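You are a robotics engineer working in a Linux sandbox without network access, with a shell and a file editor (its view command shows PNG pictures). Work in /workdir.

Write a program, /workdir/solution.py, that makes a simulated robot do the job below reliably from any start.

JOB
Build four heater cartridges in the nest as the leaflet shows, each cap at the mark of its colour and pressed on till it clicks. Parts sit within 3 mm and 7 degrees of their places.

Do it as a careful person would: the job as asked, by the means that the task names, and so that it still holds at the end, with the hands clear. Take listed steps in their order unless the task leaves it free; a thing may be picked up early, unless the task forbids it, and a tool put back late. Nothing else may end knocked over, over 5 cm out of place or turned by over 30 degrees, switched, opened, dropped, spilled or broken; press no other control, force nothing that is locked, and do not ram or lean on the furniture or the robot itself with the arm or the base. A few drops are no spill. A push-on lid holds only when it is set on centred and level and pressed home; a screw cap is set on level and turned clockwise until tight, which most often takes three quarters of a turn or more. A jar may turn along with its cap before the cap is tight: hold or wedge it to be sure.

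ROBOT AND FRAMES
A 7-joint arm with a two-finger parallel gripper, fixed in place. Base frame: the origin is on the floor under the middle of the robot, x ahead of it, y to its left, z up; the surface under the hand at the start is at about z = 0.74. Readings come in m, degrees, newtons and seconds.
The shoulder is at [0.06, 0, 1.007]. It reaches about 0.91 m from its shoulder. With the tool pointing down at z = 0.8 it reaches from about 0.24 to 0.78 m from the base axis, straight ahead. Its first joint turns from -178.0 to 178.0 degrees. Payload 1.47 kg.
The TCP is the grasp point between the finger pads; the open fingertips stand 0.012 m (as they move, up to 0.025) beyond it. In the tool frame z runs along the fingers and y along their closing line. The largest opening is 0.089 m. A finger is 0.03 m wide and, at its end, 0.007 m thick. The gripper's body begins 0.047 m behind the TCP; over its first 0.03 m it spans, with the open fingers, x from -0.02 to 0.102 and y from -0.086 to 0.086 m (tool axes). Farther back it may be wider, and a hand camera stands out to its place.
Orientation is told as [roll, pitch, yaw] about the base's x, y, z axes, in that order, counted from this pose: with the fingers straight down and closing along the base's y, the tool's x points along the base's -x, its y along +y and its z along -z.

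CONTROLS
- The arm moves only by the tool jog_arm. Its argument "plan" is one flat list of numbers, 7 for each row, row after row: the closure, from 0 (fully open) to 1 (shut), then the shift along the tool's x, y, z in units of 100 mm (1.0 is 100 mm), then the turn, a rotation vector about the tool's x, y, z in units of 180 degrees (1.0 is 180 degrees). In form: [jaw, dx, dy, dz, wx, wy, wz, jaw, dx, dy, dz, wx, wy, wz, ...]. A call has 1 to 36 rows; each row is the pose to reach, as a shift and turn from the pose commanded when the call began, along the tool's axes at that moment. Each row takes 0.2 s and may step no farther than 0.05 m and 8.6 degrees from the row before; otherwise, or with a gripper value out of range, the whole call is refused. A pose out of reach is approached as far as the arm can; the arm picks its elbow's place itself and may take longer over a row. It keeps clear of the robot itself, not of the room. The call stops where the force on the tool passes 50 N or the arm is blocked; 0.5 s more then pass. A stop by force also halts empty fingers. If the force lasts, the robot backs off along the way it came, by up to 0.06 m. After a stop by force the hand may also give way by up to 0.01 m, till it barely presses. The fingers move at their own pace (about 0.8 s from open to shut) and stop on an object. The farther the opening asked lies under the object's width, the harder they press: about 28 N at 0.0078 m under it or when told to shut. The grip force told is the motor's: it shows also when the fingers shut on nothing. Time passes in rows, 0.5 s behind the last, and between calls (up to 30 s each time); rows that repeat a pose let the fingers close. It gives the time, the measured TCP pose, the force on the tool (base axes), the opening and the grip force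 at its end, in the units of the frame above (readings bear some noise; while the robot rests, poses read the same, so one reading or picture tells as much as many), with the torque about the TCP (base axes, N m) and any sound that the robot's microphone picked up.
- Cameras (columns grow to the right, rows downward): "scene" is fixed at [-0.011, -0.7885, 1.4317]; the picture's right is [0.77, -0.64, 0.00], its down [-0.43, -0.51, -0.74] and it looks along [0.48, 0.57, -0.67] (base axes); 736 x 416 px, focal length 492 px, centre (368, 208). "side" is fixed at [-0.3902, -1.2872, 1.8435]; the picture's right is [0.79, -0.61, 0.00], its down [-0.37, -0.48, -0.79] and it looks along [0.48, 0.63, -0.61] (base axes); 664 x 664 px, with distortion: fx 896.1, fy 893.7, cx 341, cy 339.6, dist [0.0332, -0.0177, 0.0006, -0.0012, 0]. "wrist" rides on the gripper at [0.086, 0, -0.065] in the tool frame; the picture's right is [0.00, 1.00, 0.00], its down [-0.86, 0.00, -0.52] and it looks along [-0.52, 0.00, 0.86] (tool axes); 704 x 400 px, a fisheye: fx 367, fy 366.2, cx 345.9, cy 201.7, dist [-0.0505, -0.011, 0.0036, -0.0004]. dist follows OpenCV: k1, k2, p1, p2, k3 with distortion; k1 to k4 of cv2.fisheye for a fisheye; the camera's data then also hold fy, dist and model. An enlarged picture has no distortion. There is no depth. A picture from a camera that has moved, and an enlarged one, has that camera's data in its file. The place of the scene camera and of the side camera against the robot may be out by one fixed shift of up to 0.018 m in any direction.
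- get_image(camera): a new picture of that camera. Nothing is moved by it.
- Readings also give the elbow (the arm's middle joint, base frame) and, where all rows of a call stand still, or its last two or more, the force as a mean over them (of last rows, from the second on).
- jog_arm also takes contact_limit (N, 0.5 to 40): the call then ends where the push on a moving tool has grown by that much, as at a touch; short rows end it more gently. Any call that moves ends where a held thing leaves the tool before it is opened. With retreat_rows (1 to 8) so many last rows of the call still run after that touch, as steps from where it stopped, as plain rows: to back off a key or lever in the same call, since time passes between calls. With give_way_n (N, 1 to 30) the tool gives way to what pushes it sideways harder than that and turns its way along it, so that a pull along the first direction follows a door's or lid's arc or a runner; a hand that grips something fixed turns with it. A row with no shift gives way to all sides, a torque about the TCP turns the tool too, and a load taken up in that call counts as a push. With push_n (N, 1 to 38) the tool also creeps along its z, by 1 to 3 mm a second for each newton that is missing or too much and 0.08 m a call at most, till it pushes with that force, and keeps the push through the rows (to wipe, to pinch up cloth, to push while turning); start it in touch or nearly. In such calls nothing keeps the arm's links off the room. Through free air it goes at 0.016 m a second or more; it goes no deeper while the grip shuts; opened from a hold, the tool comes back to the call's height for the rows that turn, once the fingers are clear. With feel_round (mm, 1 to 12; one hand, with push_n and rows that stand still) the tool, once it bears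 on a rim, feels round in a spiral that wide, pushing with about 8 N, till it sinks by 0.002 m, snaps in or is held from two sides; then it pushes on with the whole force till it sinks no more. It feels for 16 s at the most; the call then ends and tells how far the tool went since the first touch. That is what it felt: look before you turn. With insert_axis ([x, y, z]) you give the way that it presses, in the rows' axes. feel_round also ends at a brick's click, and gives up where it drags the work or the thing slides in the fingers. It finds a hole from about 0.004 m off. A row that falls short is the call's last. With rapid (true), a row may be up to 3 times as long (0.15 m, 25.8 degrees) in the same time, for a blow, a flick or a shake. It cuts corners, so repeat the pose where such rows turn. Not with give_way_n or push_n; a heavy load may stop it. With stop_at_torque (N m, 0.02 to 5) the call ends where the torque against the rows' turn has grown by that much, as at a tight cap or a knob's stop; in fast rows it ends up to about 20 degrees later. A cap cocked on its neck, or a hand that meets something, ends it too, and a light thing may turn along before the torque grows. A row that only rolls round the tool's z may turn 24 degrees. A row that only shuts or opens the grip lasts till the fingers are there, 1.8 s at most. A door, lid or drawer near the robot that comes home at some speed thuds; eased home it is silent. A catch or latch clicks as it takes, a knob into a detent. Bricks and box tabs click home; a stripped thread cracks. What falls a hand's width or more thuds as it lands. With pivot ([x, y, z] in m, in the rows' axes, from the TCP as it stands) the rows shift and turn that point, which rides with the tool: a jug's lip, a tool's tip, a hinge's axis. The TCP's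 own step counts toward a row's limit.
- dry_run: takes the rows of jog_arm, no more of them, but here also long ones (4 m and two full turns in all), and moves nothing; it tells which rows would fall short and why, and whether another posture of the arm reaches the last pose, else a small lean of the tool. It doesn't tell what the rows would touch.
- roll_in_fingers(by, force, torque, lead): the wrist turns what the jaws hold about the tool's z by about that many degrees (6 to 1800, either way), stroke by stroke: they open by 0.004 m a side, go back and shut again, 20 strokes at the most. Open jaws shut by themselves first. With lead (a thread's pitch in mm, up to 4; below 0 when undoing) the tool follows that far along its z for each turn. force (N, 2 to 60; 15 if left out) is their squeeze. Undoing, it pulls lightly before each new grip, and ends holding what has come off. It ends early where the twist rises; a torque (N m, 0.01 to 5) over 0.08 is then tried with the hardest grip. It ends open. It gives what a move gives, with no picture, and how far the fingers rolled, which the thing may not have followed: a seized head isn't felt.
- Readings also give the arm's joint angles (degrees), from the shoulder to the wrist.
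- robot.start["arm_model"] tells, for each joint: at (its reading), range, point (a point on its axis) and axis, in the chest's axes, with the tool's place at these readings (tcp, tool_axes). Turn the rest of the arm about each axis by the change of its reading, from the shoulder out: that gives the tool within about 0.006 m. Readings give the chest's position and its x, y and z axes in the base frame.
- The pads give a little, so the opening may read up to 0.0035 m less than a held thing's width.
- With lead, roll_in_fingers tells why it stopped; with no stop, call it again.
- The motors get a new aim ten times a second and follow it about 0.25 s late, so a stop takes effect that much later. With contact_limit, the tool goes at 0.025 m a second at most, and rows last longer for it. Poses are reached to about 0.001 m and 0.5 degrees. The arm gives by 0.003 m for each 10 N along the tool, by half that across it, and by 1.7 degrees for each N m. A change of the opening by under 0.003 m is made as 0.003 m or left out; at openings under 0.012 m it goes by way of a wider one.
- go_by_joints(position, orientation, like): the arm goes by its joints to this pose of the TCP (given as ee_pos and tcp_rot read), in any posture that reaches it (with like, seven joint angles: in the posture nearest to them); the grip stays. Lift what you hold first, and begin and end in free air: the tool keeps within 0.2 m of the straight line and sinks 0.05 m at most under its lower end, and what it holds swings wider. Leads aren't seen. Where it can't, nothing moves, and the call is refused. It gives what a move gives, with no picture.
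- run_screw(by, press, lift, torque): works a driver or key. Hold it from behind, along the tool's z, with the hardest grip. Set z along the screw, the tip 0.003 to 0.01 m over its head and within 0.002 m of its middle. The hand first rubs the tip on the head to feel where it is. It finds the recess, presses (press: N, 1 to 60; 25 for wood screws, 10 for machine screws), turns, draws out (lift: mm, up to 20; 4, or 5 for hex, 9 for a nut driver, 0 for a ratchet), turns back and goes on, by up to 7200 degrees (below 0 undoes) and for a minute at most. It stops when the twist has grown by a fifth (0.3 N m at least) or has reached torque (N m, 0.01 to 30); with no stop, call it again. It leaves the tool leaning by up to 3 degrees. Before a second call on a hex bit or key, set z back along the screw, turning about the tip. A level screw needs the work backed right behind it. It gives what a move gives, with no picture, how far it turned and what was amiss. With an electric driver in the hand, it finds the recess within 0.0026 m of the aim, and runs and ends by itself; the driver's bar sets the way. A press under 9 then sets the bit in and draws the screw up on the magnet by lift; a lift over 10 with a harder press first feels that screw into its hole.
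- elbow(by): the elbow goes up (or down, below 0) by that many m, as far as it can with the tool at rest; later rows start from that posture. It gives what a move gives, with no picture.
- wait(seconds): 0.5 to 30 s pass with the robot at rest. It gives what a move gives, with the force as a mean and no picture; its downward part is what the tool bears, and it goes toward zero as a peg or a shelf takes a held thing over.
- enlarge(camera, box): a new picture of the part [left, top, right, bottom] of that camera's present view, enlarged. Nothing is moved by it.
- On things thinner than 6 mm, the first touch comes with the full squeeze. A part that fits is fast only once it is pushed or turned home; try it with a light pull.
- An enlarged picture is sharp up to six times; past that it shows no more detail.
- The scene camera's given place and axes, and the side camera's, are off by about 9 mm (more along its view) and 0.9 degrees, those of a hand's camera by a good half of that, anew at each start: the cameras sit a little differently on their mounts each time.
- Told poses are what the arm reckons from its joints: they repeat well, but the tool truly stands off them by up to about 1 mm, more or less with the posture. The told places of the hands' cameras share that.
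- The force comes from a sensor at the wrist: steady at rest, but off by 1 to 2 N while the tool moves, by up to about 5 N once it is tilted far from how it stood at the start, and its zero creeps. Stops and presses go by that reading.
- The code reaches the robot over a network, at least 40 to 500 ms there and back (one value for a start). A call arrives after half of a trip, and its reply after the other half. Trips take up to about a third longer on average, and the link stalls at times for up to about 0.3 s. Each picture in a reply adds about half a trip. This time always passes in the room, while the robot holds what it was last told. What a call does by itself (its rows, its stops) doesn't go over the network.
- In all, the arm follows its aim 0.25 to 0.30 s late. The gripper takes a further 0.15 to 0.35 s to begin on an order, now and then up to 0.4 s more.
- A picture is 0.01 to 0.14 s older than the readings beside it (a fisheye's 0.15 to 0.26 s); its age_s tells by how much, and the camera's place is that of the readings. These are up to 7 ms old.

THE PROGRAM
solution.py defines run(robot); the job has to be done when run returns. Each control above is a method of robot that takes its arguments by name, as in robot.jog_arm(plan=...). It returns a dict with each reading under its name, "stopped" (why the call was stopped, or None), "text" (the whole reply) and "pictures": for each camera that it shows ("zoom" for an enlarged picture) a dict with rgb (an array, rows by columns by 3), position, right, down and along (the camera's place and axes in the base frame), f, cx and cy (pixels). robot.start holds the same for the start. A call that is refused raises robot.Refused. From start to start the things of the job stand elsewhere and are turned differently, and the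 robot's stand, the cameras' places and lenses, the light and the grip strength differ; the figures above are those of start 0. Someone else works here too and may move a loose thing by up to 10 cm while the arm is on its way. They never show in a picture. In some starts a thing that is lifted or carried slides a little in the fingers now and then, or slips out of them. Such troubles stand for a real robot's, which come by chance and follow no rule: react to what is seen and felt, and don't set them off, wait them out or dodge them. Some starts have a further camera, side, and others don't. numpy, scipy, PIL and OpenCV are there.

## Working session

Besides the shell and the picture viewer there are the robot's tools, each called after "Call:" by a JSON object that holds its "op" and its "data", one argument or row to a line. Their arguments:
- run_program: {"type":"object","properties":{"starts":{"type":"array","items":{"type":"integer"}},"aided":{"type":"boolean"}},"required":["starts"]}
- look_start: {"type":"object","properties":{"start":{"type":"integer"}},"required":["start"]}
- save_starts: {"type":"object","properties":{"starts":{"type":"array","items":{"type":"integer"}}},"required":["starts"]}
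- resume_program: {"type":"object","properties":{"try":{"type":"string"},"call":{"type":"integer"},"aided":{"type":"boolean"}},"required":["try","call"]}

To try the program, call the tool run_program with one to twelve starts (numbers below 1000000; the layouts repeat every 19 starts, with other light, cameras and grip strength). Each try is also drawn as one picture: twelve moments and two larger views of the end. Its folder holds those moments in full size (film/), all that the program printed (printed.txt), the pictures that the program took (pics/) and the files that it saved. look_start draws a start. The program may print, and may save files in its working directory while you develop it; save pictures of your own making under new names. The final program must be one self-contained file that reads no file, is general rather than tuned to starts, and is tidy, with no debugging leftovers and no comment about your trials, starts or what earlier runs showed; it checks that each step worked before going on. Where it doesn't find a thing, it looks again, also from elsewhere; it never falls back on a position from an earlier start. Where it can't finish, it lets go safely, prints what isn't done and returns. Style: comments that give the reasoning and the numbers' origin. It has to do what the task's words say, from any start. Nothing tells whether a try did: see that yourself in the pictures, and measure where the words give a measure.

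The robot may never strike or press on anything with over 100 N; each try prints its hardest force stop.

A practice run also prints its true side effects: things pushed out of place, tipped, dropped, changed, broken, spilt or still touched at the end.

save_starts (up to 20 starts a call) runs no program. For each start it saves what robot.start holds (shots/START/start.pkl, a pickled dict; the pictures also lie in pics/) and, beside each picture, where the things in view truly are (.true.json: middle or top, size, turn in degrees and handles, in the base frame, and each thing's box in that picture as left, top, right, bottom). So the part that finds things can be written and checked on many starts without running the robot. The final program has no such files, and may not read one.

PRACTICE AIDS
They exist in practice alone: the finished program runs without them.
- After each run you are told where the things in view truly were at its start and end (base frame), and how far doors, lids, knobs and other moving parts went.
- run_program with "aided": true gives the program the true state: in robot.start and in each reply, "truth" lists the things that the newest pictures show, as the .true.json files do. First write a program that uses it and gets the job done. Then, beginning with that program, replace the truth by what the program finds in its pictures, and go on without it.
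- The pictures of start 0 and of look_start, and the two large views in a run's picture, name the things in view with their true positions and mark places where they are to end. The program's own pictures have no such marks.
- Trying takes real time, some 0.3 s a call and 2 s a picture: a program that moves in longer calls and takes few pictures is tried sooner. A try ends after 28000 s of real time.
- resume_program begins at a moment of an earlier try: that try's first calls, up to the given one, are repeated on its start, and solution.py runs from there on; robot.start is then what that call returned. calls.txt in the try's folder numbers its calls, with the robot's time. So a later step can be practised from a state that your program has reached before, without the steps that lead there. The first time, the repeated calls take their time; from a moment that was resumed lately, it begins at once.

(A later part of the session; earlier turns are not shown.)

```bash
cd /workdir && grep -n -E "#(6[6-9]|7[0-9]) |unit " runs/020_start48/log.txt | cut -c1-170 | sed -n 1,60p
```

```text
1:  #1 t108 inspect unit fit 0.60 p [0.5474 0.3762 0.7527] off-vertical 77.9 
2:  #2 t116 inspect unit fit 0.51 p [ 0.8409 -0.0181  0.7538] off-vertical 76.8 
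3:  #3 t124 inspect unit fit 0.52 p [ 0.7987 -0.0996  0.7527] off-vertical 78.2 
4:  #4 t164 inspect unit fit 0.54 p [0.5349 0.2714 0.7795] off-vertical 44.7 
79:unit blue: at [0.5349 0.2714 0.7795] [-0.69 -0.12  0.71] fit 0.54 tilt 60 [ 4.  0. 21.] cost 4.9 
80:  #46 t447 pick unit fit 0.77 p [0.5361 0.2714 0.7795] off-vertical 44.7 
83:  #47 t466 held unit fit 0.79 p [0.5359 0.2309 0.8786] off-vertical 0.1 hand [ 4.5 -0.2 19.5] 
86:  #49 t472 held unit fit 0.71 p [0.5347 0.2302 0.8302] off-vertical 7.2 hand [ 5.5 -0.3 18.3] 
87:  #50 t480 held unit fit 0.68 p [0.536  0.2311 0.8787] off-vertical 0.2 hand [ 5.5 -0.3 18.3] 
90:  #52 t488 held unit fit 0.60 p [0.5365 0.2307 0.8783] off-vertical 0.1 hand [ 5.8 -0.3 18.1] 
93:  #54 t496 held unit fit 0.63 p [0.5351 0.2308 0.8774] off-vertical 6.4 hand [ 5.4 -0.3 18.4] 
94:  #55 t500 held unit fit 0.64 p [0.5362 0.2311 0.8775] off-vertical 0.4 hand [ 5.1 -0.3 18.8] 
97:  #57 t509 held unit fit 0.60 p [0.5361 0.2323 0.8767] off-vertical 0.3 hand [ 4.9 -0.2 19.2] 
100:  #59 t517 held unit fit 0.76 p [0.5363 0.231  0.8772] off-vertical 10.8 hand [ 4.9 -0.2 19.4] 
101:  #60 t527 held unit fit 0.72 p [0.5363 0.231  0.877 ] off-vertical 0.4 hand [ 5.1 -0.2 19.2] 
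104:  #62 t533 held unit fit 0.78 p [0.5374 0.2311 0.8305] off-vertical 0.3 hand [ 5.  -0.2 19.3] 
105:  #63 t544 seated unit fit 0.85 p [0.5359 0.2316 0.8069] off-vertical 0.0 off [-0.1  0.6  0.5]
106:unit green: at [ 0.7987 -0.0996  0.7527] [0.98 0.08 0.2 ] fit 0.52 tilt 100 [-8.  0. 16.] cost 0.8 lay 1.1
107:  #64 t552 pick unit fit 0.72 p [ 0.7991 -0.0995  0.7527] off-vertical 78.2 
109:  #65 t579 inspect unit fit 0.58 p [0.1778 0.4392 0.7567] off-vertical 78.2 
110:unit green: at [0.1778 0.4392 0.7567] [0.05 0.98 0.2 ] fit 0.58 tilt 60 [ 4.  0. 18.] cost 0.7 
111:  #66 t587 pick unit fit 0.82 p [0.1778 0.439  0.7567] off-vertical 78.2 
114:  #67 t604 held unit fit 0.78 p [0.4949 0.273  0.877 ] off-vertical 0.3 hand [ 4.1 -0.3 18.6] 
115:  #68 t604 target shell fit 0.78 p [0.4947 0.2719 0.8078] off-vertical 0.0 
117:  #69 t610 held unit fit 0.77 p [0.4942 0.272  0.8297] off-vertical 0.4 hand [ 4.1 -0.3 18.6] 
118:  #70 t621 seated unit fit 0.80 p [0.4953 0.2714 0.8067] off-vertical 0.0 off [ 0.4 -0.5  0.3]
119:unit yellow: at [ 0.8409 -0.0181  0.7538] [-0.02 -0.97  0.23] fit 0.51 tilt 180 [ 0.  0. 32.] cost 0.9 lay 0.9
120:  #71 t631 pick unit fit 0.34 p [ 0.8435 -0.0107  0.7538] off-vertical 76.8 
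121:yellow unit: the unit is no longer where it was seen; looking again
122:  #72 t637 seated unit fit 0.49 p [0.4571 0.3161 0.8141] off-vertical 0.0 off [3.3 3.2 7.7]
123:  #73 t637 seated unit fit 0.50 p [0.4574 0.316  0.8137] off-vertical 0.0 off [3.5 3.1 7.3]
124:  #74 t706 inspect unit fit 0.51 p [ 0.8438 -0.0184  0.7529] off-vertical 77.7 
126:unit yellow: at [ 0.8438 -0.0184  0.7529] [ 0.02 -0.98  0.21] fit 0.51 tilt 80 [-8.  0. 21.] cost 4.4 
127:  #75 t715 pick unit fit 0.73 p [ 0.8444 -0.0181  0.7529] off-vertical 77.7 
129:  #76 t730 held unit fit 0.68 p [0.4536 0.3125 0.8774] off-vertical 0.1 hand [-8.  -0.2 20.7] 
130:  #77 t730 target shell fit 0.68 p [0.4545 0.3125 0.8078] off-vertical 0.0 
132:  #78 t737 held unit fit 0.66 p [0.4547 0.3128 0.8172] off-vertical 0.1 hand [-7.9 -0.2 20.7] 
133:  #79 t749 seated unit fit 0.85 p [0.4541 0.3126 0.8068] off-vertical 0.0 off [ 0.3 -0.3  0.4]
134:unit red: at [0.5474 0.3762 0.7527] [0.98 0.06 0.21] fit 0.60 tilt 80 [ 0.  0. 16.] cost 0.4 
135:  #80 t756 pick unit fit 0.81 p [0.5471 0.3766 0.7527] off-vertical 77.9 
137:  #81 t773 held unit fit 0.67 p [0.4121 0.355  0.8772] off-vertical 1.4 hand [-0.2 -0.2 15. ] 
140:  #83 t779 held unit fit 0.70 p [0.4131 0.3544 0.8259] off-vertical 0.4 hand [-0.1 -0.3 14.9] 
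141:  #84 t791 seated unit fit 0.87 p [0.4127 0.3535 0.8067] off-vertical 0.0 off [-0.1 -0.3  0.3]
146:  #87 t812 target unit fit 0.67 p [0.5356 0.2308 0.8064] off-vertical 2.0 
154:  #92 t847 target unit fit 0.69 p [0.4948 0.2709 0.8064] off-vertical 1.1 
178:  #105 t1047 target unit fit 0.66 p [0.454  0.3124 0.8064] off-vertical 0.2 
```

```bash
cd /workdir && sed -n 79,105p runs/020_start48/log.txt | cut -c1-170; grep -h "lowered" runs/020_*/log.txt | awk '{print $3}' | sort -n | uniq -c | tr '\n' ';'; for d in runs/020_*; do echo $d $(grep -c lowered $d/log.txt); done
```

```text
unit blue: at [0.5349 0.2714 0.7795] [-0.69 -0.12  0.71] fit 0.54 tilt 60 [ 4.  0. 21.] cost 4.9 
  #46 t447 pick unit fit 0.77 p [0.5361 0.2714 0.7795] off-vertical 44.7 
    grip 24.9 27.0 f [-0.08 -0.37 -0.09]
    go_by_joints no: it found no way there; nothing moved [0.522 0.218 0.951] [  -0.   60. -140.] [  8.   5.  -0. 151. -45. -41.  19.]
  #47 t466 held unit fit 0.79 p [0.5359 0.2309 0.8786] off-vertical 0.1 hand [ 4.5 -0.2 19.5] 
  #48 t466 target shell fit 0.86 p [0.5361 0.2308 0.8078] off-vertical 0.0 
    lowered: short -0.1 aim-bore [ 0.1 -0.1] err [-0.6 -0.1] f [0.3 0.3 0.1] False
  #49 t472 held unit fit 0.71 p [0.5347 0.2302 0.8302] off-vertical 7.2 hand [ 5.5 -0.3 18.3] 
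  #50 t480 held unit fit 0.68 p [0.536  0.2311 0.8787] off-vertical 0.2 hand [ 5.5 -0.3 18.3] 
  #51 t480 target shell fit 0.72 p [0.5346 0.2305 0.8078] off-vertical 0.0 
    lowered: short 20.2 aim-bore [-1.4 -0.5] err [ 0.2 -0.1] f [ 0.5  0.1 -0.1] False
  #52 t488 held unit fit 0.60 p [0.5365 0.2307 0.8783] off-vertical 0.1 hand [ 5.8 -0.3 18.1] 
  #53 t488 target shell fit 0.91 p [0.5358 0.2311 0.8078] off-vertical 0.0 
    lowered: short 17.4 aim-bore [-0.7 -0.3] err [-0.1  0.1] f [ 0.4  0.1 -0.2] False
  #54 t496 held unit fit 0.63 p [0.5351 0.2308 0.8774] off-vertical 6.4 hand [ 5.4 -0.3 18.4] 
  #55 t500 held unit fit 0.64 p [0.5362 0.2311 0.8775] off-vertical 0.4 hand [ 5.1 -0.3 18.8] 
  #56 t500 target shell fit 0.85 p [0.536  0.2313 0.8078] off-vertical 0.0 
    lowered: short 17.3 aim-bore [0.6 0.7] err [1.3 0.4] f [0.6 0.1 0. ] False
  #57 t509 held unit fit 0.60 p [0.5361 0.2323 0.8767] off-vertical 0.3 hand [ 4.9 -0.2 19.2] 
  #58 t509 target shell fit 0.80 p [0.536  0.2315 0.8078] off-vertical 0.0 
    lowered: short 18.2 aim-bore [ 0.5 -0.1] err [ 0.1 -0.1] f [ 0.2  0.  -0.2] False
  #59 t517 held unit fit 0.76 p [0.5363 0.231  0.8772] off-vertical 10.8 hand [ 4.9 -0.2 19.4] 
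  #60 t527 held unit fit 0.72 p [0.5363 0.231  0.877 ] off-vertical 0.4 hand [ 5.1 -0.2 19.2] 
  #61 t527 target shell fit 0.71 p [0.5366 0.2312 0.8078] off-vertical 0.0 
    lowered: short 0.4 aim-bore [1.3 0.4] err [-0.3 -0.1] f [-0.4  0.  -0.5] False
  #62 t533 held unit fit 0.78 p [0.5374 0.2311 0.8305] off-vertical 0.3 hand [ 5.  -0.2 19.3] 
  #63 t544 seated unit fit 0.85 p [0.5359 0.2316 0.8069] off-vertical 0.0 off [-0.1  0.6  0.5]
      1 -0.9;      3 -0.7;      2 -0.6;      5 -0.5;      4 -0.4;      3 -0.3;      6 -0.2;     10 -0.1;      6 -0.0;      4 0.0;     14 0.1;      4 0.2;     10 0.3;      7 0.4;      5 0.5;      1 0.6;      3 0.7;      5 0.8;      1 0.9;      1 1.0;      1 1.1;      1 1.3;      1 1.4;      2 1.5;      4 1.7;      4 1.8;      5 1.9;      1 2.0;      2 2.1;      2 2.2;      1 2.3;      1 6.8;      1 17.3;      1 17.4;      1 18.2;      1 20.1;      1 20.2;      1 21.1;      1 21.4;      1 21.5;      1 21.6;      1 22.0;      1 23.0;      1 25.2;      1 25.3;runs/020_start47 23
runs/020_start48 23
runs/020_start50 20
runs/020_start51 20
runs/020_start52 24
runs/020_start54 23
```

```bash
cd /workdir && grep -n -B1 -A3 "^wick" runs/020_start47/log.txt | cut -c1-150 | head -70; grep -h -A2 "pick wick" runs/01[4-9]_*/log.txt runs/020_*/log.txt | grep grip | awk '{print $2, $3}' | sort -n | tr '\n' ';'
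```

```text
52-    open? 72 204
53:wick blue: at [0.2064 0.4658 0.788 ] [0. 0. 1.] fit 0.66 tilt -0 [ 0.  0. 10.] cost 0.0 
54-  #30 t251 pick wick fit 0.90 p [0.2065 0.4657 0.7886] off-vertical 0.0 
55-    grip 15.5 26.4 f [-0.17 -0.36  0.61]
56-    STOP 256.7 stopped in row 2: the held thing left the tool; the commanded pose is now the measured one
--
61-stock shell: wick:0.92,0.64,0.65,0.65 unit:0.55,0.58,0.56,0.58 contact:0.63,0.60,0.61,0.61 cap:0.75,0.70,0.69,0.71 25s nest [0.5466 0.2929 0.77  ] 
62:wick blue: at [0.2067 0.4655 0.788 ] [-0. -0.  1.] fit 0.92 tilt -0 [ 0.  0. 10.] cost 0.0 
63-  #34 t325 pick wick fit 0.88 p [0.2066 0.4653 0.7885] off-vertical 0.1 
64-    STOP 330.9 stopped in row 3: the held thing left the tool; the commanded pose is now the measured one
65-    STOP 332.6 stopped in row 3: the held thing left the tool; the commanded pose is now the measured one
--
72-stock shell: wick:0.91,0.64,0.65,0.65 unit:0.58,0.56,0.55,0.58 contact:0.63,0.61,0.61,0.60 cap:0.75,0.70,0.71,0.69 23s nest [0.5466 0.2929 0.77  ] 
73:wick blue: at [0.2064 0.4649 0.788 ] [-0. -0.  1.] fit 0.91 tilt -0 [ 0.  0. 10.] cost 0.0 
74-  #38 t402 pick wick fit 0.06 p [0.2155 0.4523 0.7866] off-vertical 0.1 
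75-blue wick: the wick is no longer where it was seen; looking again
76-  #39 t407 seated wick fit 0.39 p [0.6076 0.2285 0.7927] off-vertical 0.0 off [-0.6 -3.   0.7]
--
79-stock shell: wick:0.85,0.64,0.65,0.65 unit:0.58,0.55,0.56,0.58 contact:0.63,0.61,0.61,0.60 cap:0.75,0.70,0.69,0.71 23s nest [0.5466 0.2929 0.77  ] 
80:wick blue: at [0.2643 0.5076 0.788 ] [-0. -0.  1.] fit 0.85 tilt -0 [ 0.  0. 10.] cost 0.0 
81-  #42 t471 pick wick fit 0.90 p [0.2643 0.5075 0.7886] off-vertical 0.1 
82-    grip 15.2 20.5 f [-0.15 -0.35  1.02]
83-    STOP 476.6 stopped in row 2: the held thing left the tool; the commanded pose is now the measured one
--
88-stock shell: wick:0.94,0.64,0.65,0.65 unit:0.55,0.58,0.56,0.58 contact:0.60,0.63,0.61,0.61 cap:0.75,0.71,0.70,0.69 21s nest [0.5466 0.2929 0.77  ] 
89:wick blue: at [0.2643 0.507  0.788 ] [-0. -0.  1.] fit 0.94 tilt -0 [ 0.  0. 10.] cost 0.0 
90-  #46 t542 pick wick fit 0.88 p [0.2644 0.507  0.7886] off-vertical 0.1 
91-    grip 18.7 4.9 f [ 0.06 -0.12  1.36]
92-  #47 t554 held wick fit 0.74 p [0.6109 0.2308 0.8656] off-vertical 1.7 hand [ 2.7 -0.1  7.7] 
--
100-  #53 t575 seated wick fit 0.85 p [0.6076 0.2316 0.7924] off-vertical 0.0 off [-0.5  0.1  0.3]
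101:wick green: at [0.3305 0.3622 0.788 ] [0. 0. 1.] fit 0.64 tilt -0 [ 0.  0. 10.] cost 0.0 
102-  #54 t582 pick wick fit 0.88 p [0.3306 0.3615 0.7886] off-vertical 0.0 
103-    grip 18.7 6.1 f [-0.14 -0.65  2.16]
104-  #55 t595 held wick fit 0.83 p [0.5682 0.2717 0.8639] off-vertical 0.3 hand [ 0.  -0.1 10.4] 
--
108-  #58 t605 seated wick fit 0.86 p [0.568  0.272  0.7927] off-vertical 0.0 off [ 0.9 -0.4  0.7]
109:wick yellow: at [0.2451 0.428  0.788 ] [0. 0. 1.] fit 0.65 tilt -0 [ 0.  0. 10.] cost 0.0 
110-  #59 t612 pick wick fit 0.90 p [0.2453 0.4276 0.7887] off-vertical 0.0 
111-    grip 18.7 5.6 f [ 0.05 -0.21  0.9 ]
112-  #60 t622 held wick fit 0.78 p [0.5256 0.3152 0.8643] off-vertical 0.5 hand [-0.  -0.1 10.4] 
--
116-  #63 t633 seated wick fit 0.87 p [0.5254 0.3136 0.7925] off-vertical 0.0 off [-0.7  0.2  0.4]
117:wick red: at [0.2852 0.392  0.788 ] [0. 0. 1.] fit 0.65 tilt -0 [ 0.  0. 10.] cost 0.0 
118-  #64 t638 pick wick fit 0.90 p [0.2854 0.3913 0.7887] off-vertical 0.0 
119-    grip 18.7 5.6 f [ 0.06 -0.43  0.61]
120-  #65 t650 held wick fit 0.81 p [0.4869 0.3532 0.8645] off-vertical 0.2 hand [ 0.4 -0.1  9.7] 
15.2 20.5;15.2 20.5;15.2 21.4;15.5 26.4;17.7 8.1;17.9 0.0;18.4 5.1;18.4 5.9;18.4 9.1;18.5 5.0;18.7 4.6;18.7 4.7;18.7 4.8;18.7 4.9;18.7 4.9;18.7 5.0;18.7 5.2;18.7 5.6;18.7 5.6;18.7 5.7;18.7 5.7;18.7 6.1;18.7 6.6;18.8 4.7;18.8 4.9;18.8 6.1;18.8 6.2;18.8 6.3;18.9 4.3;18.9 4.6;18.9 5.0;18.9 5.0;18.9 5.4;18.9 6.0;19.0 3.4;19.1 3.6;19.1 4.6;19.1 4.7;19.1 5.1;19.1 5.3;19.1 5.5;19.1 5.6;19.1 5.6;19.1 7.2;19.2 3.2;19.2 3.6;19.2 3.8;19.2 3.9;19.2 4.0;19.2 4.3;19.2 4.4;19.2 4.4;19.2 4.5;19.2 4.5;19.2 4.7;19.2 4.7;19.2 4.8;19.2 4.9;19.2 4.9;19.2 4.9;19.2 5.0;19.2 5.1;19.2 5.2;19.2 5.3;19.2 5.3;19.2 5.3;19.2 5.3;19.2 6.4;19.2 6.5;19.2 6.9;19.3 4.9;19.3 5.5;19.3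 5.6;19.3 5.9;19.3 6.4;19.3 6.7;19.5 4.4;19.5 5.4;19.5 6.0;19.6 3.5;19.6 4.1;19.6 4.3;19.6 4.9;19.6 5.7;19.6 7.0;19.7 4.3;19.7 5.1;19.7 5.8;19.8 5.4;19.8 5.5;19.8 5.8;20.0 6.8;21.7 9.4;22.4 8.2;27.2 0.1;
```

```bash
cd /workdir && python3 - <<'EOF'
import numpy as np
np.set_printoptions(suppress=True,linewidth=200,precision=4)
R=np.loadtxt('runs/020_start47/reads.txt')
for a,b in ((250,262),(326,340),(472,481),(543,550)):
    print(R[(R[:,0]>a)&(R[:,0]<b)][:,[0,3,16,17,18]]); print()
EOF
sed -n 62,70p runs/020_start47/log.txt | cut -c1-140; grep -n -B3 -A6 "grip 15.2" runs/020_start52/log.txt | cut -c1-140; for d in runs/020_* runs/015_*; do [ -f $d/log.txt ] && awk -v d=$d '/^(shell|wick|unit|contact|cap) /{s=$1" "$2; t=$0} /lowered/{ if ($3>3) c[s]++ } END{for(k in c) printf "%s %s %d; ", d, k, c[k]}' $d/log.txt; done
```

```text
[[250.2      0.8332   0.2      0.0355   0.1   ]
 [251.2      0.8332   0.2      0.0355   0.1   ]
 [252.6      0.8192   0.3      0.0355   0.    ]
 [254.2      0.7992   0.3      0.0355   0.2   ]
 [255.8      0.7999   0.3      0.0155  26.4   ]
 [256.7      0.8333   0.2      0.0173   0.2   ]
 [257.9      0.8333   0.       0.0175   0.    ]
 [259.1      0.8334   0.1      0.0175   0.    ]
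 [260.       0.8684   0.2      0.0175   0.1   ]
 [261.8      0.8901   0.5      0.0173   0.    ]]

[[326.8      0.8197   0.4      0.0367   0.    ]
 [328.4      0.7989   0.7      0.0367   0.    ]
 [330.9      0.7994   0.6      0.0213   6.9   ]
 [332.6      0.7996   0.6      0.0267   0.    ]
 [333.9      0.8002   2.4      0.0152  20.8   ]
 [334.8      0.8336   0.5      0.0175   0.1   ]
 [336.       0.8336   0.5      0.0175   0.    ]
 [337.1      0.8336   0.6      0.0175   0.    ]
 [338.1      0.8688   0.5      0.0175   0.1   ]]

[[472.5      0.8196   0.7      0.0367   0.    ]
 [474.1      0.7986   0.6      0.0367   0.2   ]
 [475.7      0.7993   1.4      0.0152  20.5   ]
 [476.6      0.8335   0.6      0.018    0.    ]
 [477.8      0.8335   0.6      0.018    0.    ]
 [479.       0.8334   0.6      0.018    0.1   ]
 [480.       0.8686   0.7      0.018    0.    ]]

[[543.1      0.8195   0.8      0.036    0.    ]
 [544.7      0.7986   0.6      0.036    0.    ]
 [546.5      0.7996   2.       0.0187   4.9   ]
 [547.5      0.8332   0.6      0.0187   4.6   ]
 [548.8      0.8901   0.7      0.0187   5.2   ]]

wick blue: at [0.2067 0.4655 0.788 ] [-0. -0.  1.] fit 0.92 tilt -0 [ 0.  0. 10.] cost 0.0 
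  #34 t325 pick wick fit 0.88 p [0.2066 0.4653 0.7885] off-vertical 0.1 
    STOP 330.9 stopped in row 3: the held thing left the tool; the commanded pose is now the measured one
    STOP 332.6 stopped in row 3: the held thing left the tool; the commanded pose is now the measured one
    grip 15.2 20.8 f [ 0.03 -0.55  1.41]
    STOP 334.8 stopped in row 2: the held thing left the tool; the commanded pose is now the measured one
blue wick: the wick is not in the fingers; looking again
  #35 t344 seated wick fit 0.35 p [0.6072 0.2303 0.7949] off-vertical 0.0 off [-1.  -1.1  2.9]
  #36 t344 seated wick fit 0.52 p [0.6129 0.2357 0.8233] off-vertical 0.0 off [ 4.7  4.3 31.3]
64-  #36 t343 seated wick fit 0.80 p [0.5028 0.2656 0.7922] off-vertical 0.0 off [ 0.5 -1.2  0.5]
65-wick green: at [0.1796 0.4413 0.7878] [0. 0. 1.] fit 0.67 tilt -0 [ 0.  0. 10.] cost 0.0 
66-  #37 t351 pick wick fit 0.84 p [0.18   0.4411 0.7883] off-vertical 0.0 
67:    grip 15.2 21.4 f [0.18 0.32 0.4 ]
68-    STOP 357.6 stopped in row 1: the held thing left the tool; the commanded pose is now the measured one
69-  #38 t366 held wick fit 0.80 p [0.4612 0.3079 0.8635] off-vertical 0.1 hand [-0.3 -0.2 11.1] 
70-  #39 t366 target shell fit 0.76 p [0.4613 0.3074 0.8078] off-vertical 0.0 
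71-    lowered: short -0.3 aim-bore [-0.  -0.4] err [-0.1  0.1] f [-0.1  0.2  0. ] False
72-  #40 t372 held wick fit 0.81 p [0.461  0.3073 0.8233] off-vertical 0.1 hand [-0.1 -0.3 11. ] 
73-  #41 t379 seated wick fit 0.84 p [0.4613 0.307  0.7922] off-vertical 0.0 off [-0.1 -0.8  0.4]
--
82-stock shell: wick:0.88,0.60 unit:0.62,0.52,0.64,0.49 contact:0.62,0.63,0.61,0.62 cap:0.80,0.74,0.72,0.67 31s nest [0.4409 0.3284 0.7698] 
83-wick yellow: at [0.1583 0.5384 0.7878] [-0. -0.  1.] fit 0.88 tilt -0 [ 0.  0. 10.] cost 0.1 
84-  #47 t487 pick wick fit 0.83 p [0.1583 0.5384 0.7883] off-vertical 0.1 
85:    grip 15.2 20.5 f [-0.04 -0.21  1.44]
86-    STOP 493.9 stopped in row 2: the held thing left the tool; the commanded pose is now the measured one
87-  #48 t503 held wick fit 0.81 p [0.4217 0.3484 0.8633] off-vertical 0.2 hand [ 1.3 -0.2 10.8] 
88-  #49 t503 target shell fit 0.78 p [0.4203 0.3485 0.8078] off-vertical 0.0 
89-    lowered: short -0.4 aim-bore [-0.1 -0.5] err [-0.1 -0.2] f [0.  0.1 0.2] False
90-  #50 t508 held wick fit 0.77 p [0.4203 0.348  0.823 ] off-vertical 0.2 hand [ 1.  -0.2 11.1] 
91-  #51 t515 seated wick fit 0.84 p [0.4209 0.3481 0.7923] off-vertical 0.0 off [ 0.5 -0.9  0.5]
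runs/020_start47 shell green: 2; runs/020_start47 wick blue: 1; runs/020_start48 unit blue: 4; runs/020_start52 shell green: 2; runs/020_start52 shell yellow: 1; runs/020_start52 cap blue: 1; runs/020_start54 wick yellow: 3; runs/015_start11 contact red: 1; runs/015_start11 shell yellow: 1; runs/015_start15 contact red: 1; runs/015_start18 shell red: 1; runs/015_start8 wick yellow: 1; 
```

```bash
cd /workdir && grep -A16 "^shell green" runs/020_start47/log.txt | cut -c1-130 | grep -v open; grep -A16 "^shell green" runs/020_start52/log.txt | cut -c1-130| grep -v open;  grep -A18 "^wick yellow" runs/020_start54/log.txt | cut -c1-130
```

```text
shell green: at [0.3358 0.4516 0.806 ] [0. 0. 1.] fit 0.69 tilt -0 [0. 0. 7.] cost 0.0 
  #10 t152 pick shell fit 0.90 p [0.3359 0.4515 0.8067] off-vertical 0.0 
    grip 28.5 27.4 f [-0.16 -0.21  0.4 ]
  #11 t163 held shell fit 0.84 p [0.565  0.2729 0.8436] off-vertical 0.2 hand [-0.1 -0.   7.4] 
  #12 t163 target bore fit 0.90 p [0.5668 0.2718 0.77  ] off-vertical 0.0 
    lowered: short 21.5 aim-bore [-0.3 -0.6] err [0.7 0.1] f [-0.2 -0.2  0.4] False
  #13 t170 held shell fit 0.83 p [0.5671 0.2724 0.8442] off-vertical 1.2 hand [ 0.2 -0.   7.1] 
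  #14 t170 target bore fit 0.89 p [0.5668 0.2717 0.77  ] off-vertical 0.0 
    lowered: short 21.4 aim-bore [-0.3 -0.7] err [ 0.7 -0.4] f [-0.2 -0.3  0.2] False
  #15 t176 held shell fit 0.85 p [0.567  0.2727 0.8472] off-vertical 0.8 hand [0.1 0.  3.9] 
  #16 t180 held shell fit 0.86 p [0.5675 0.2728 0.8449] off-vertical 0.1 hand [0.1 0.  3.8] 
  #17 t180 target bore fit 0.85 p [0.5668 0.2717 0.77  ] off-vertical 0.0 
    lowered: short -0.4 aim-bore [-0.9 -1. ] err [0.5 0.2] f [-1.  -0.6  3.1] False
  #18 t184 held shell fit 0.82 p [0.5667 0.2715 0.8079] off-vertical 0.3 hand [ 0.3 -0.1  3.7] 
  #19 t190 seated shell fit 0.85 p [0.5674 0.2716 0.8077] off-vertical 0.0 off [ 0.3 -0.8 -0.3]
shell green: at [0.1766 0.5772 0.8058] [0. 0. 1.] fit 0.72 tilt -0 [0. 0. 7.] cost 0.0 
  #10 t184 pick shell fit 0.89 p [0.1765 0.5768 0.8059] off-vertical 0.0 
    grip 28.8 26.8 f [0.14 0.23 0.26]
  #11 t200 held shell fit 0.86 p [0.461  0.3083 0.8444] off-vertical 0.2 hand [-0.2 -0.2  6.6] 
  #12 t200 target bore fit 0.85 p [0.4611 0.3074 0.7698] off-vertical 0.0 
    lowered: short 21.6 aim-bore [-0.2 -0.5] err [ 0.3 -0.8] f [ 0.6 -0.1  0. ] False
  #13 t209 held shell fit 0.82 p [0.4616 0.3078 0.8448] off-vertical 0.1 hand [ 0.1 -0.2  5.7] 
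  #14 t209 target bore fit 0.88 p [0.4612 0.3073 0.7698] off-vertical 0.0 
    lowered: short 22.0 aim-bore [-0.1 -0.5] err [0.9 0.6] f [-0.4  0.3  0.4] False
  #15 t217 held shell fit 0.89 p [0.4619 0.3076 0.8446] off-vertical 0.7 hand [-0.4 -0.2  5.2] 
  #16 t217 target bore fit 0.83 p [0.4612 0.3073 0.7698] off-vertical 0.0 
    lowered: short -0.1 aim-bore [-0.7 -1.1] err [-0.  0.] f [-0.8  0.   3.5] False
  #17 t223 held shell fit 0.84 p [0.461  0.3071 0.8081] off-vertical 0.1 hand [-0.2 -0.2  5.1] 
  #18 t230 seated shell fit 0.88 p [0.4613 0.3073 0.8074] off-vertical 0.0 off [ 0.  -0.5 -0.3]
shell yellow: at [0.2411 0.4902 0.8058] [0. 0. 1.] fit 0.66 tilt -0 [0. 0. 7.] cost 0.0 
wick yellow: at [0.235  0.5032 0.7877] [0. 0. 1.] fit 0.72 tilt -0 [ 0.  0. 10.] cost 0.0 
  #35 t334 pick wick fit 0.90 p [0.2356 0.5031 0.7883] off-vertical 0.0 
    grip 19.5 6.0 f [0.57 0.46 0.48]
  #36 t346 held wick fit 0.86 p [0.4905 0.3491 0.8635] off-vertical 0.1 hand [-0.4 -0.  10.4] 
  #37 t346 target shell fit 0.81 p [0.491  0.3487 0.8077] off-vertical 0.0 
    lowered: short 25.2 aim-bore [ 0.  -0.3] err [0.6 0.8] f [0.3 0.3 0.1] False
  #38 t353 held wick fit 0.77 p [0.4913 0.3501 0.8664] off-vertical 0.1 hand [ 0.6 -0.   7.3] 
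  #39 t353 target shell fit 0.34 p [0.4905 0.3488 0.8077] off-vertical 0.0 
    lowered: short 23.0 aim-bore [0. 0.] err [0.4 0.3] f [ 0.2  0.4 -0.2] False
  #40 t360 held wick fit 0.71 p [0.4916 0.3491 0.8671] off-vertical 0.1 hand [ 0.6 -0.   4.1] 
  #41 t364 held wick fit 0.72 p [0.4904 0.3487 0.8639] off-vertical 1.7 hand [ 0.2 -0.   4.4] 
  #42 t364 target shell fit 0.32 p [0.4905 0.3488 0.8077] off-vertical 0.0 
    lowered: short 20.1 aim-bore [-0.5 -0.4] err [0.1 0.3] f [0.4 0.6 0.3] False
  #43 t372 held wick fit 0.51 p [0.4888 0.3469 0.8681] off-vertical 0.4 hand [-2.1 -0.  -2.9] 
  #44 t377 held wick fit 0.70 p [0.4856 0.3431 0.8813] off-vertical 26.0 hand [-10.2   0.9 -19.8] 
  #45 t382 held wick fit 0.72 p [0.4879 0.3428 0.8539] off-vertical 18.8 hand [-10.8   0.1  -7.7] 
  #46 t387 held wick fit 0.73 p [0.4907 0.3492 0.8642] off-vertical 0.1 hand [-10.9   0.1  -7.7] 
  #47 t387 target shell fit 0.82 p [0.4907 0.349  0.8077] off-vertical 0.0 
    lowered: short -0.3 aim-bore [0.3 0.5] err [0.  0.3] f [ 0.2 -0.1  0.7] False
```

```bash
cd /workdir && python3 - <<'EOF'
import numpy as np
np.set_printoptions(suppress=True,linewidth=200,precision=4)
R=np.loadtxt('runs/020_start47/reads.txt')
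for a,b in ((150,186),):
    print(R[(R[:,0]>a)&(R[:,0]<b)][:,[0,1,2,3,4,5,6,14,15,16,17]]); print()
EOF
```

```text
[[ 150.5       0.3349    0.4517    0.8479   -0.1      -0.2    -120.1      -0.1      -0.5       0.3       0.042 ]
 [ 151.5       0.3356    0.451     0.8479   -0.2      -0.2    -120.1      -0.1      -0.3       0.4       0.042 ]
 [ 152.9       0.3357    0.4508    0.8344    0.2       0.2    -120.1      -0.2       0.        0.6       0.042 ]
 [ 154.5       0.3354    0.4507    0.8133    0.2       0.2    -120.1      -0.1      -0.3       0.4       0.042 ]
 [ 156.8       0.3351    0.4506    0.8136    0.        0.     -120.1      -0.2      -0.3       0.5       0.0285]
 [ 157.8       0.3358    0.4509    0.8493    0.        0.     -119.7      -0.5      -0.3       0.6       0.0285]
 [ 159.2       0.3358    0.4516    0.9061    0.       -0.1    -119.6      -0.2      -0.2       0.3       0.0285]
 [ 160.5       0.5681    0.2708    0.9065    0.1       0.2    -150.3       0.1      -0.4       0.4       0.0285]
 [ 161.7       0.5646    0.2724    0.8508    0.       -0.3    -149.6      -0.1      -0.3       0.1       0.0285]
 [ 162.8       0.5647    0.2725    0.851     0.       -0.3    -149.6      -0.1      -0.3       0.1       0.0285]
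 [ 164.2       0.5666    0.2712    0.845    -0.3       0.1    -149.6      -0.2      -0.4       0.4       0.0285]
 [ 165.7       0.567     0.2714    0.8367   -0.3       0.1    -149.5      -0.2      -0.2       0.4       0.0285]
 [ 166.7       0.566     0.2715    0.845     0.4       0.1    -149.6      -0.2      -0.4       0.3       0.0285]
 [ 168.5       0.5662    0.2718    0.8506    0.       -0.1    -150.       -0.1      -0.4       0.3       0.0285]
 [ 169.5       0.5664    0.2719    0.8513    0.       -0.1    -150.       -0.2      -0.4       0.3       0.0285]
 [ 170.9       0.5664    0.2708    0.8458   -0.2       1.1    -150.       -0.1      -0.4       0.3       0.0285]
 [ 172.5       0.5666    0.2708    0.8366   -0.2       1.1    -150.       -0.2      -0.3       0.2       0.0285]
 [ 173.5       0.5653    0.2711    0.8446    0.1       1.4    -150.       -0.2      -0.5       0.4       0.0285]
 [ 175.3       0.5661    0.2723    0.8513    0.1       1.     -150.       -0.1      -0.5       0.3       0.0285]
 [ 176.3       0.5662    0.2724    0.8514    0.1       1.     -150.       -0.1      -0.4       0.3       0.0285]
 [ 178.6       0.5669    0.272     0.8487    0.1       1.8    -150.1       0.       -0.5       0.2       0.0285]
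 [ 179.7       0.5668    0.272     0.8488    0.1       1.8    -150.1      -0.1      -0.5       0.3       0.0285]
 [ 181.2       0.5649    0.2704    0.8412    0.1       1.8    -150.1      -0.2      -0.4       0.5       0.0285]
 [ 183.2       0.5659    0.2708    0.8116   -0.1       2.1    -150.1      -1.       -0.6       3.1       0.0285]
 [ 184.2       0.5659    0.2708    0.8116   -0.1       2.1    -150.1      -1.1      -0.6       3.1       0.0285]]
```

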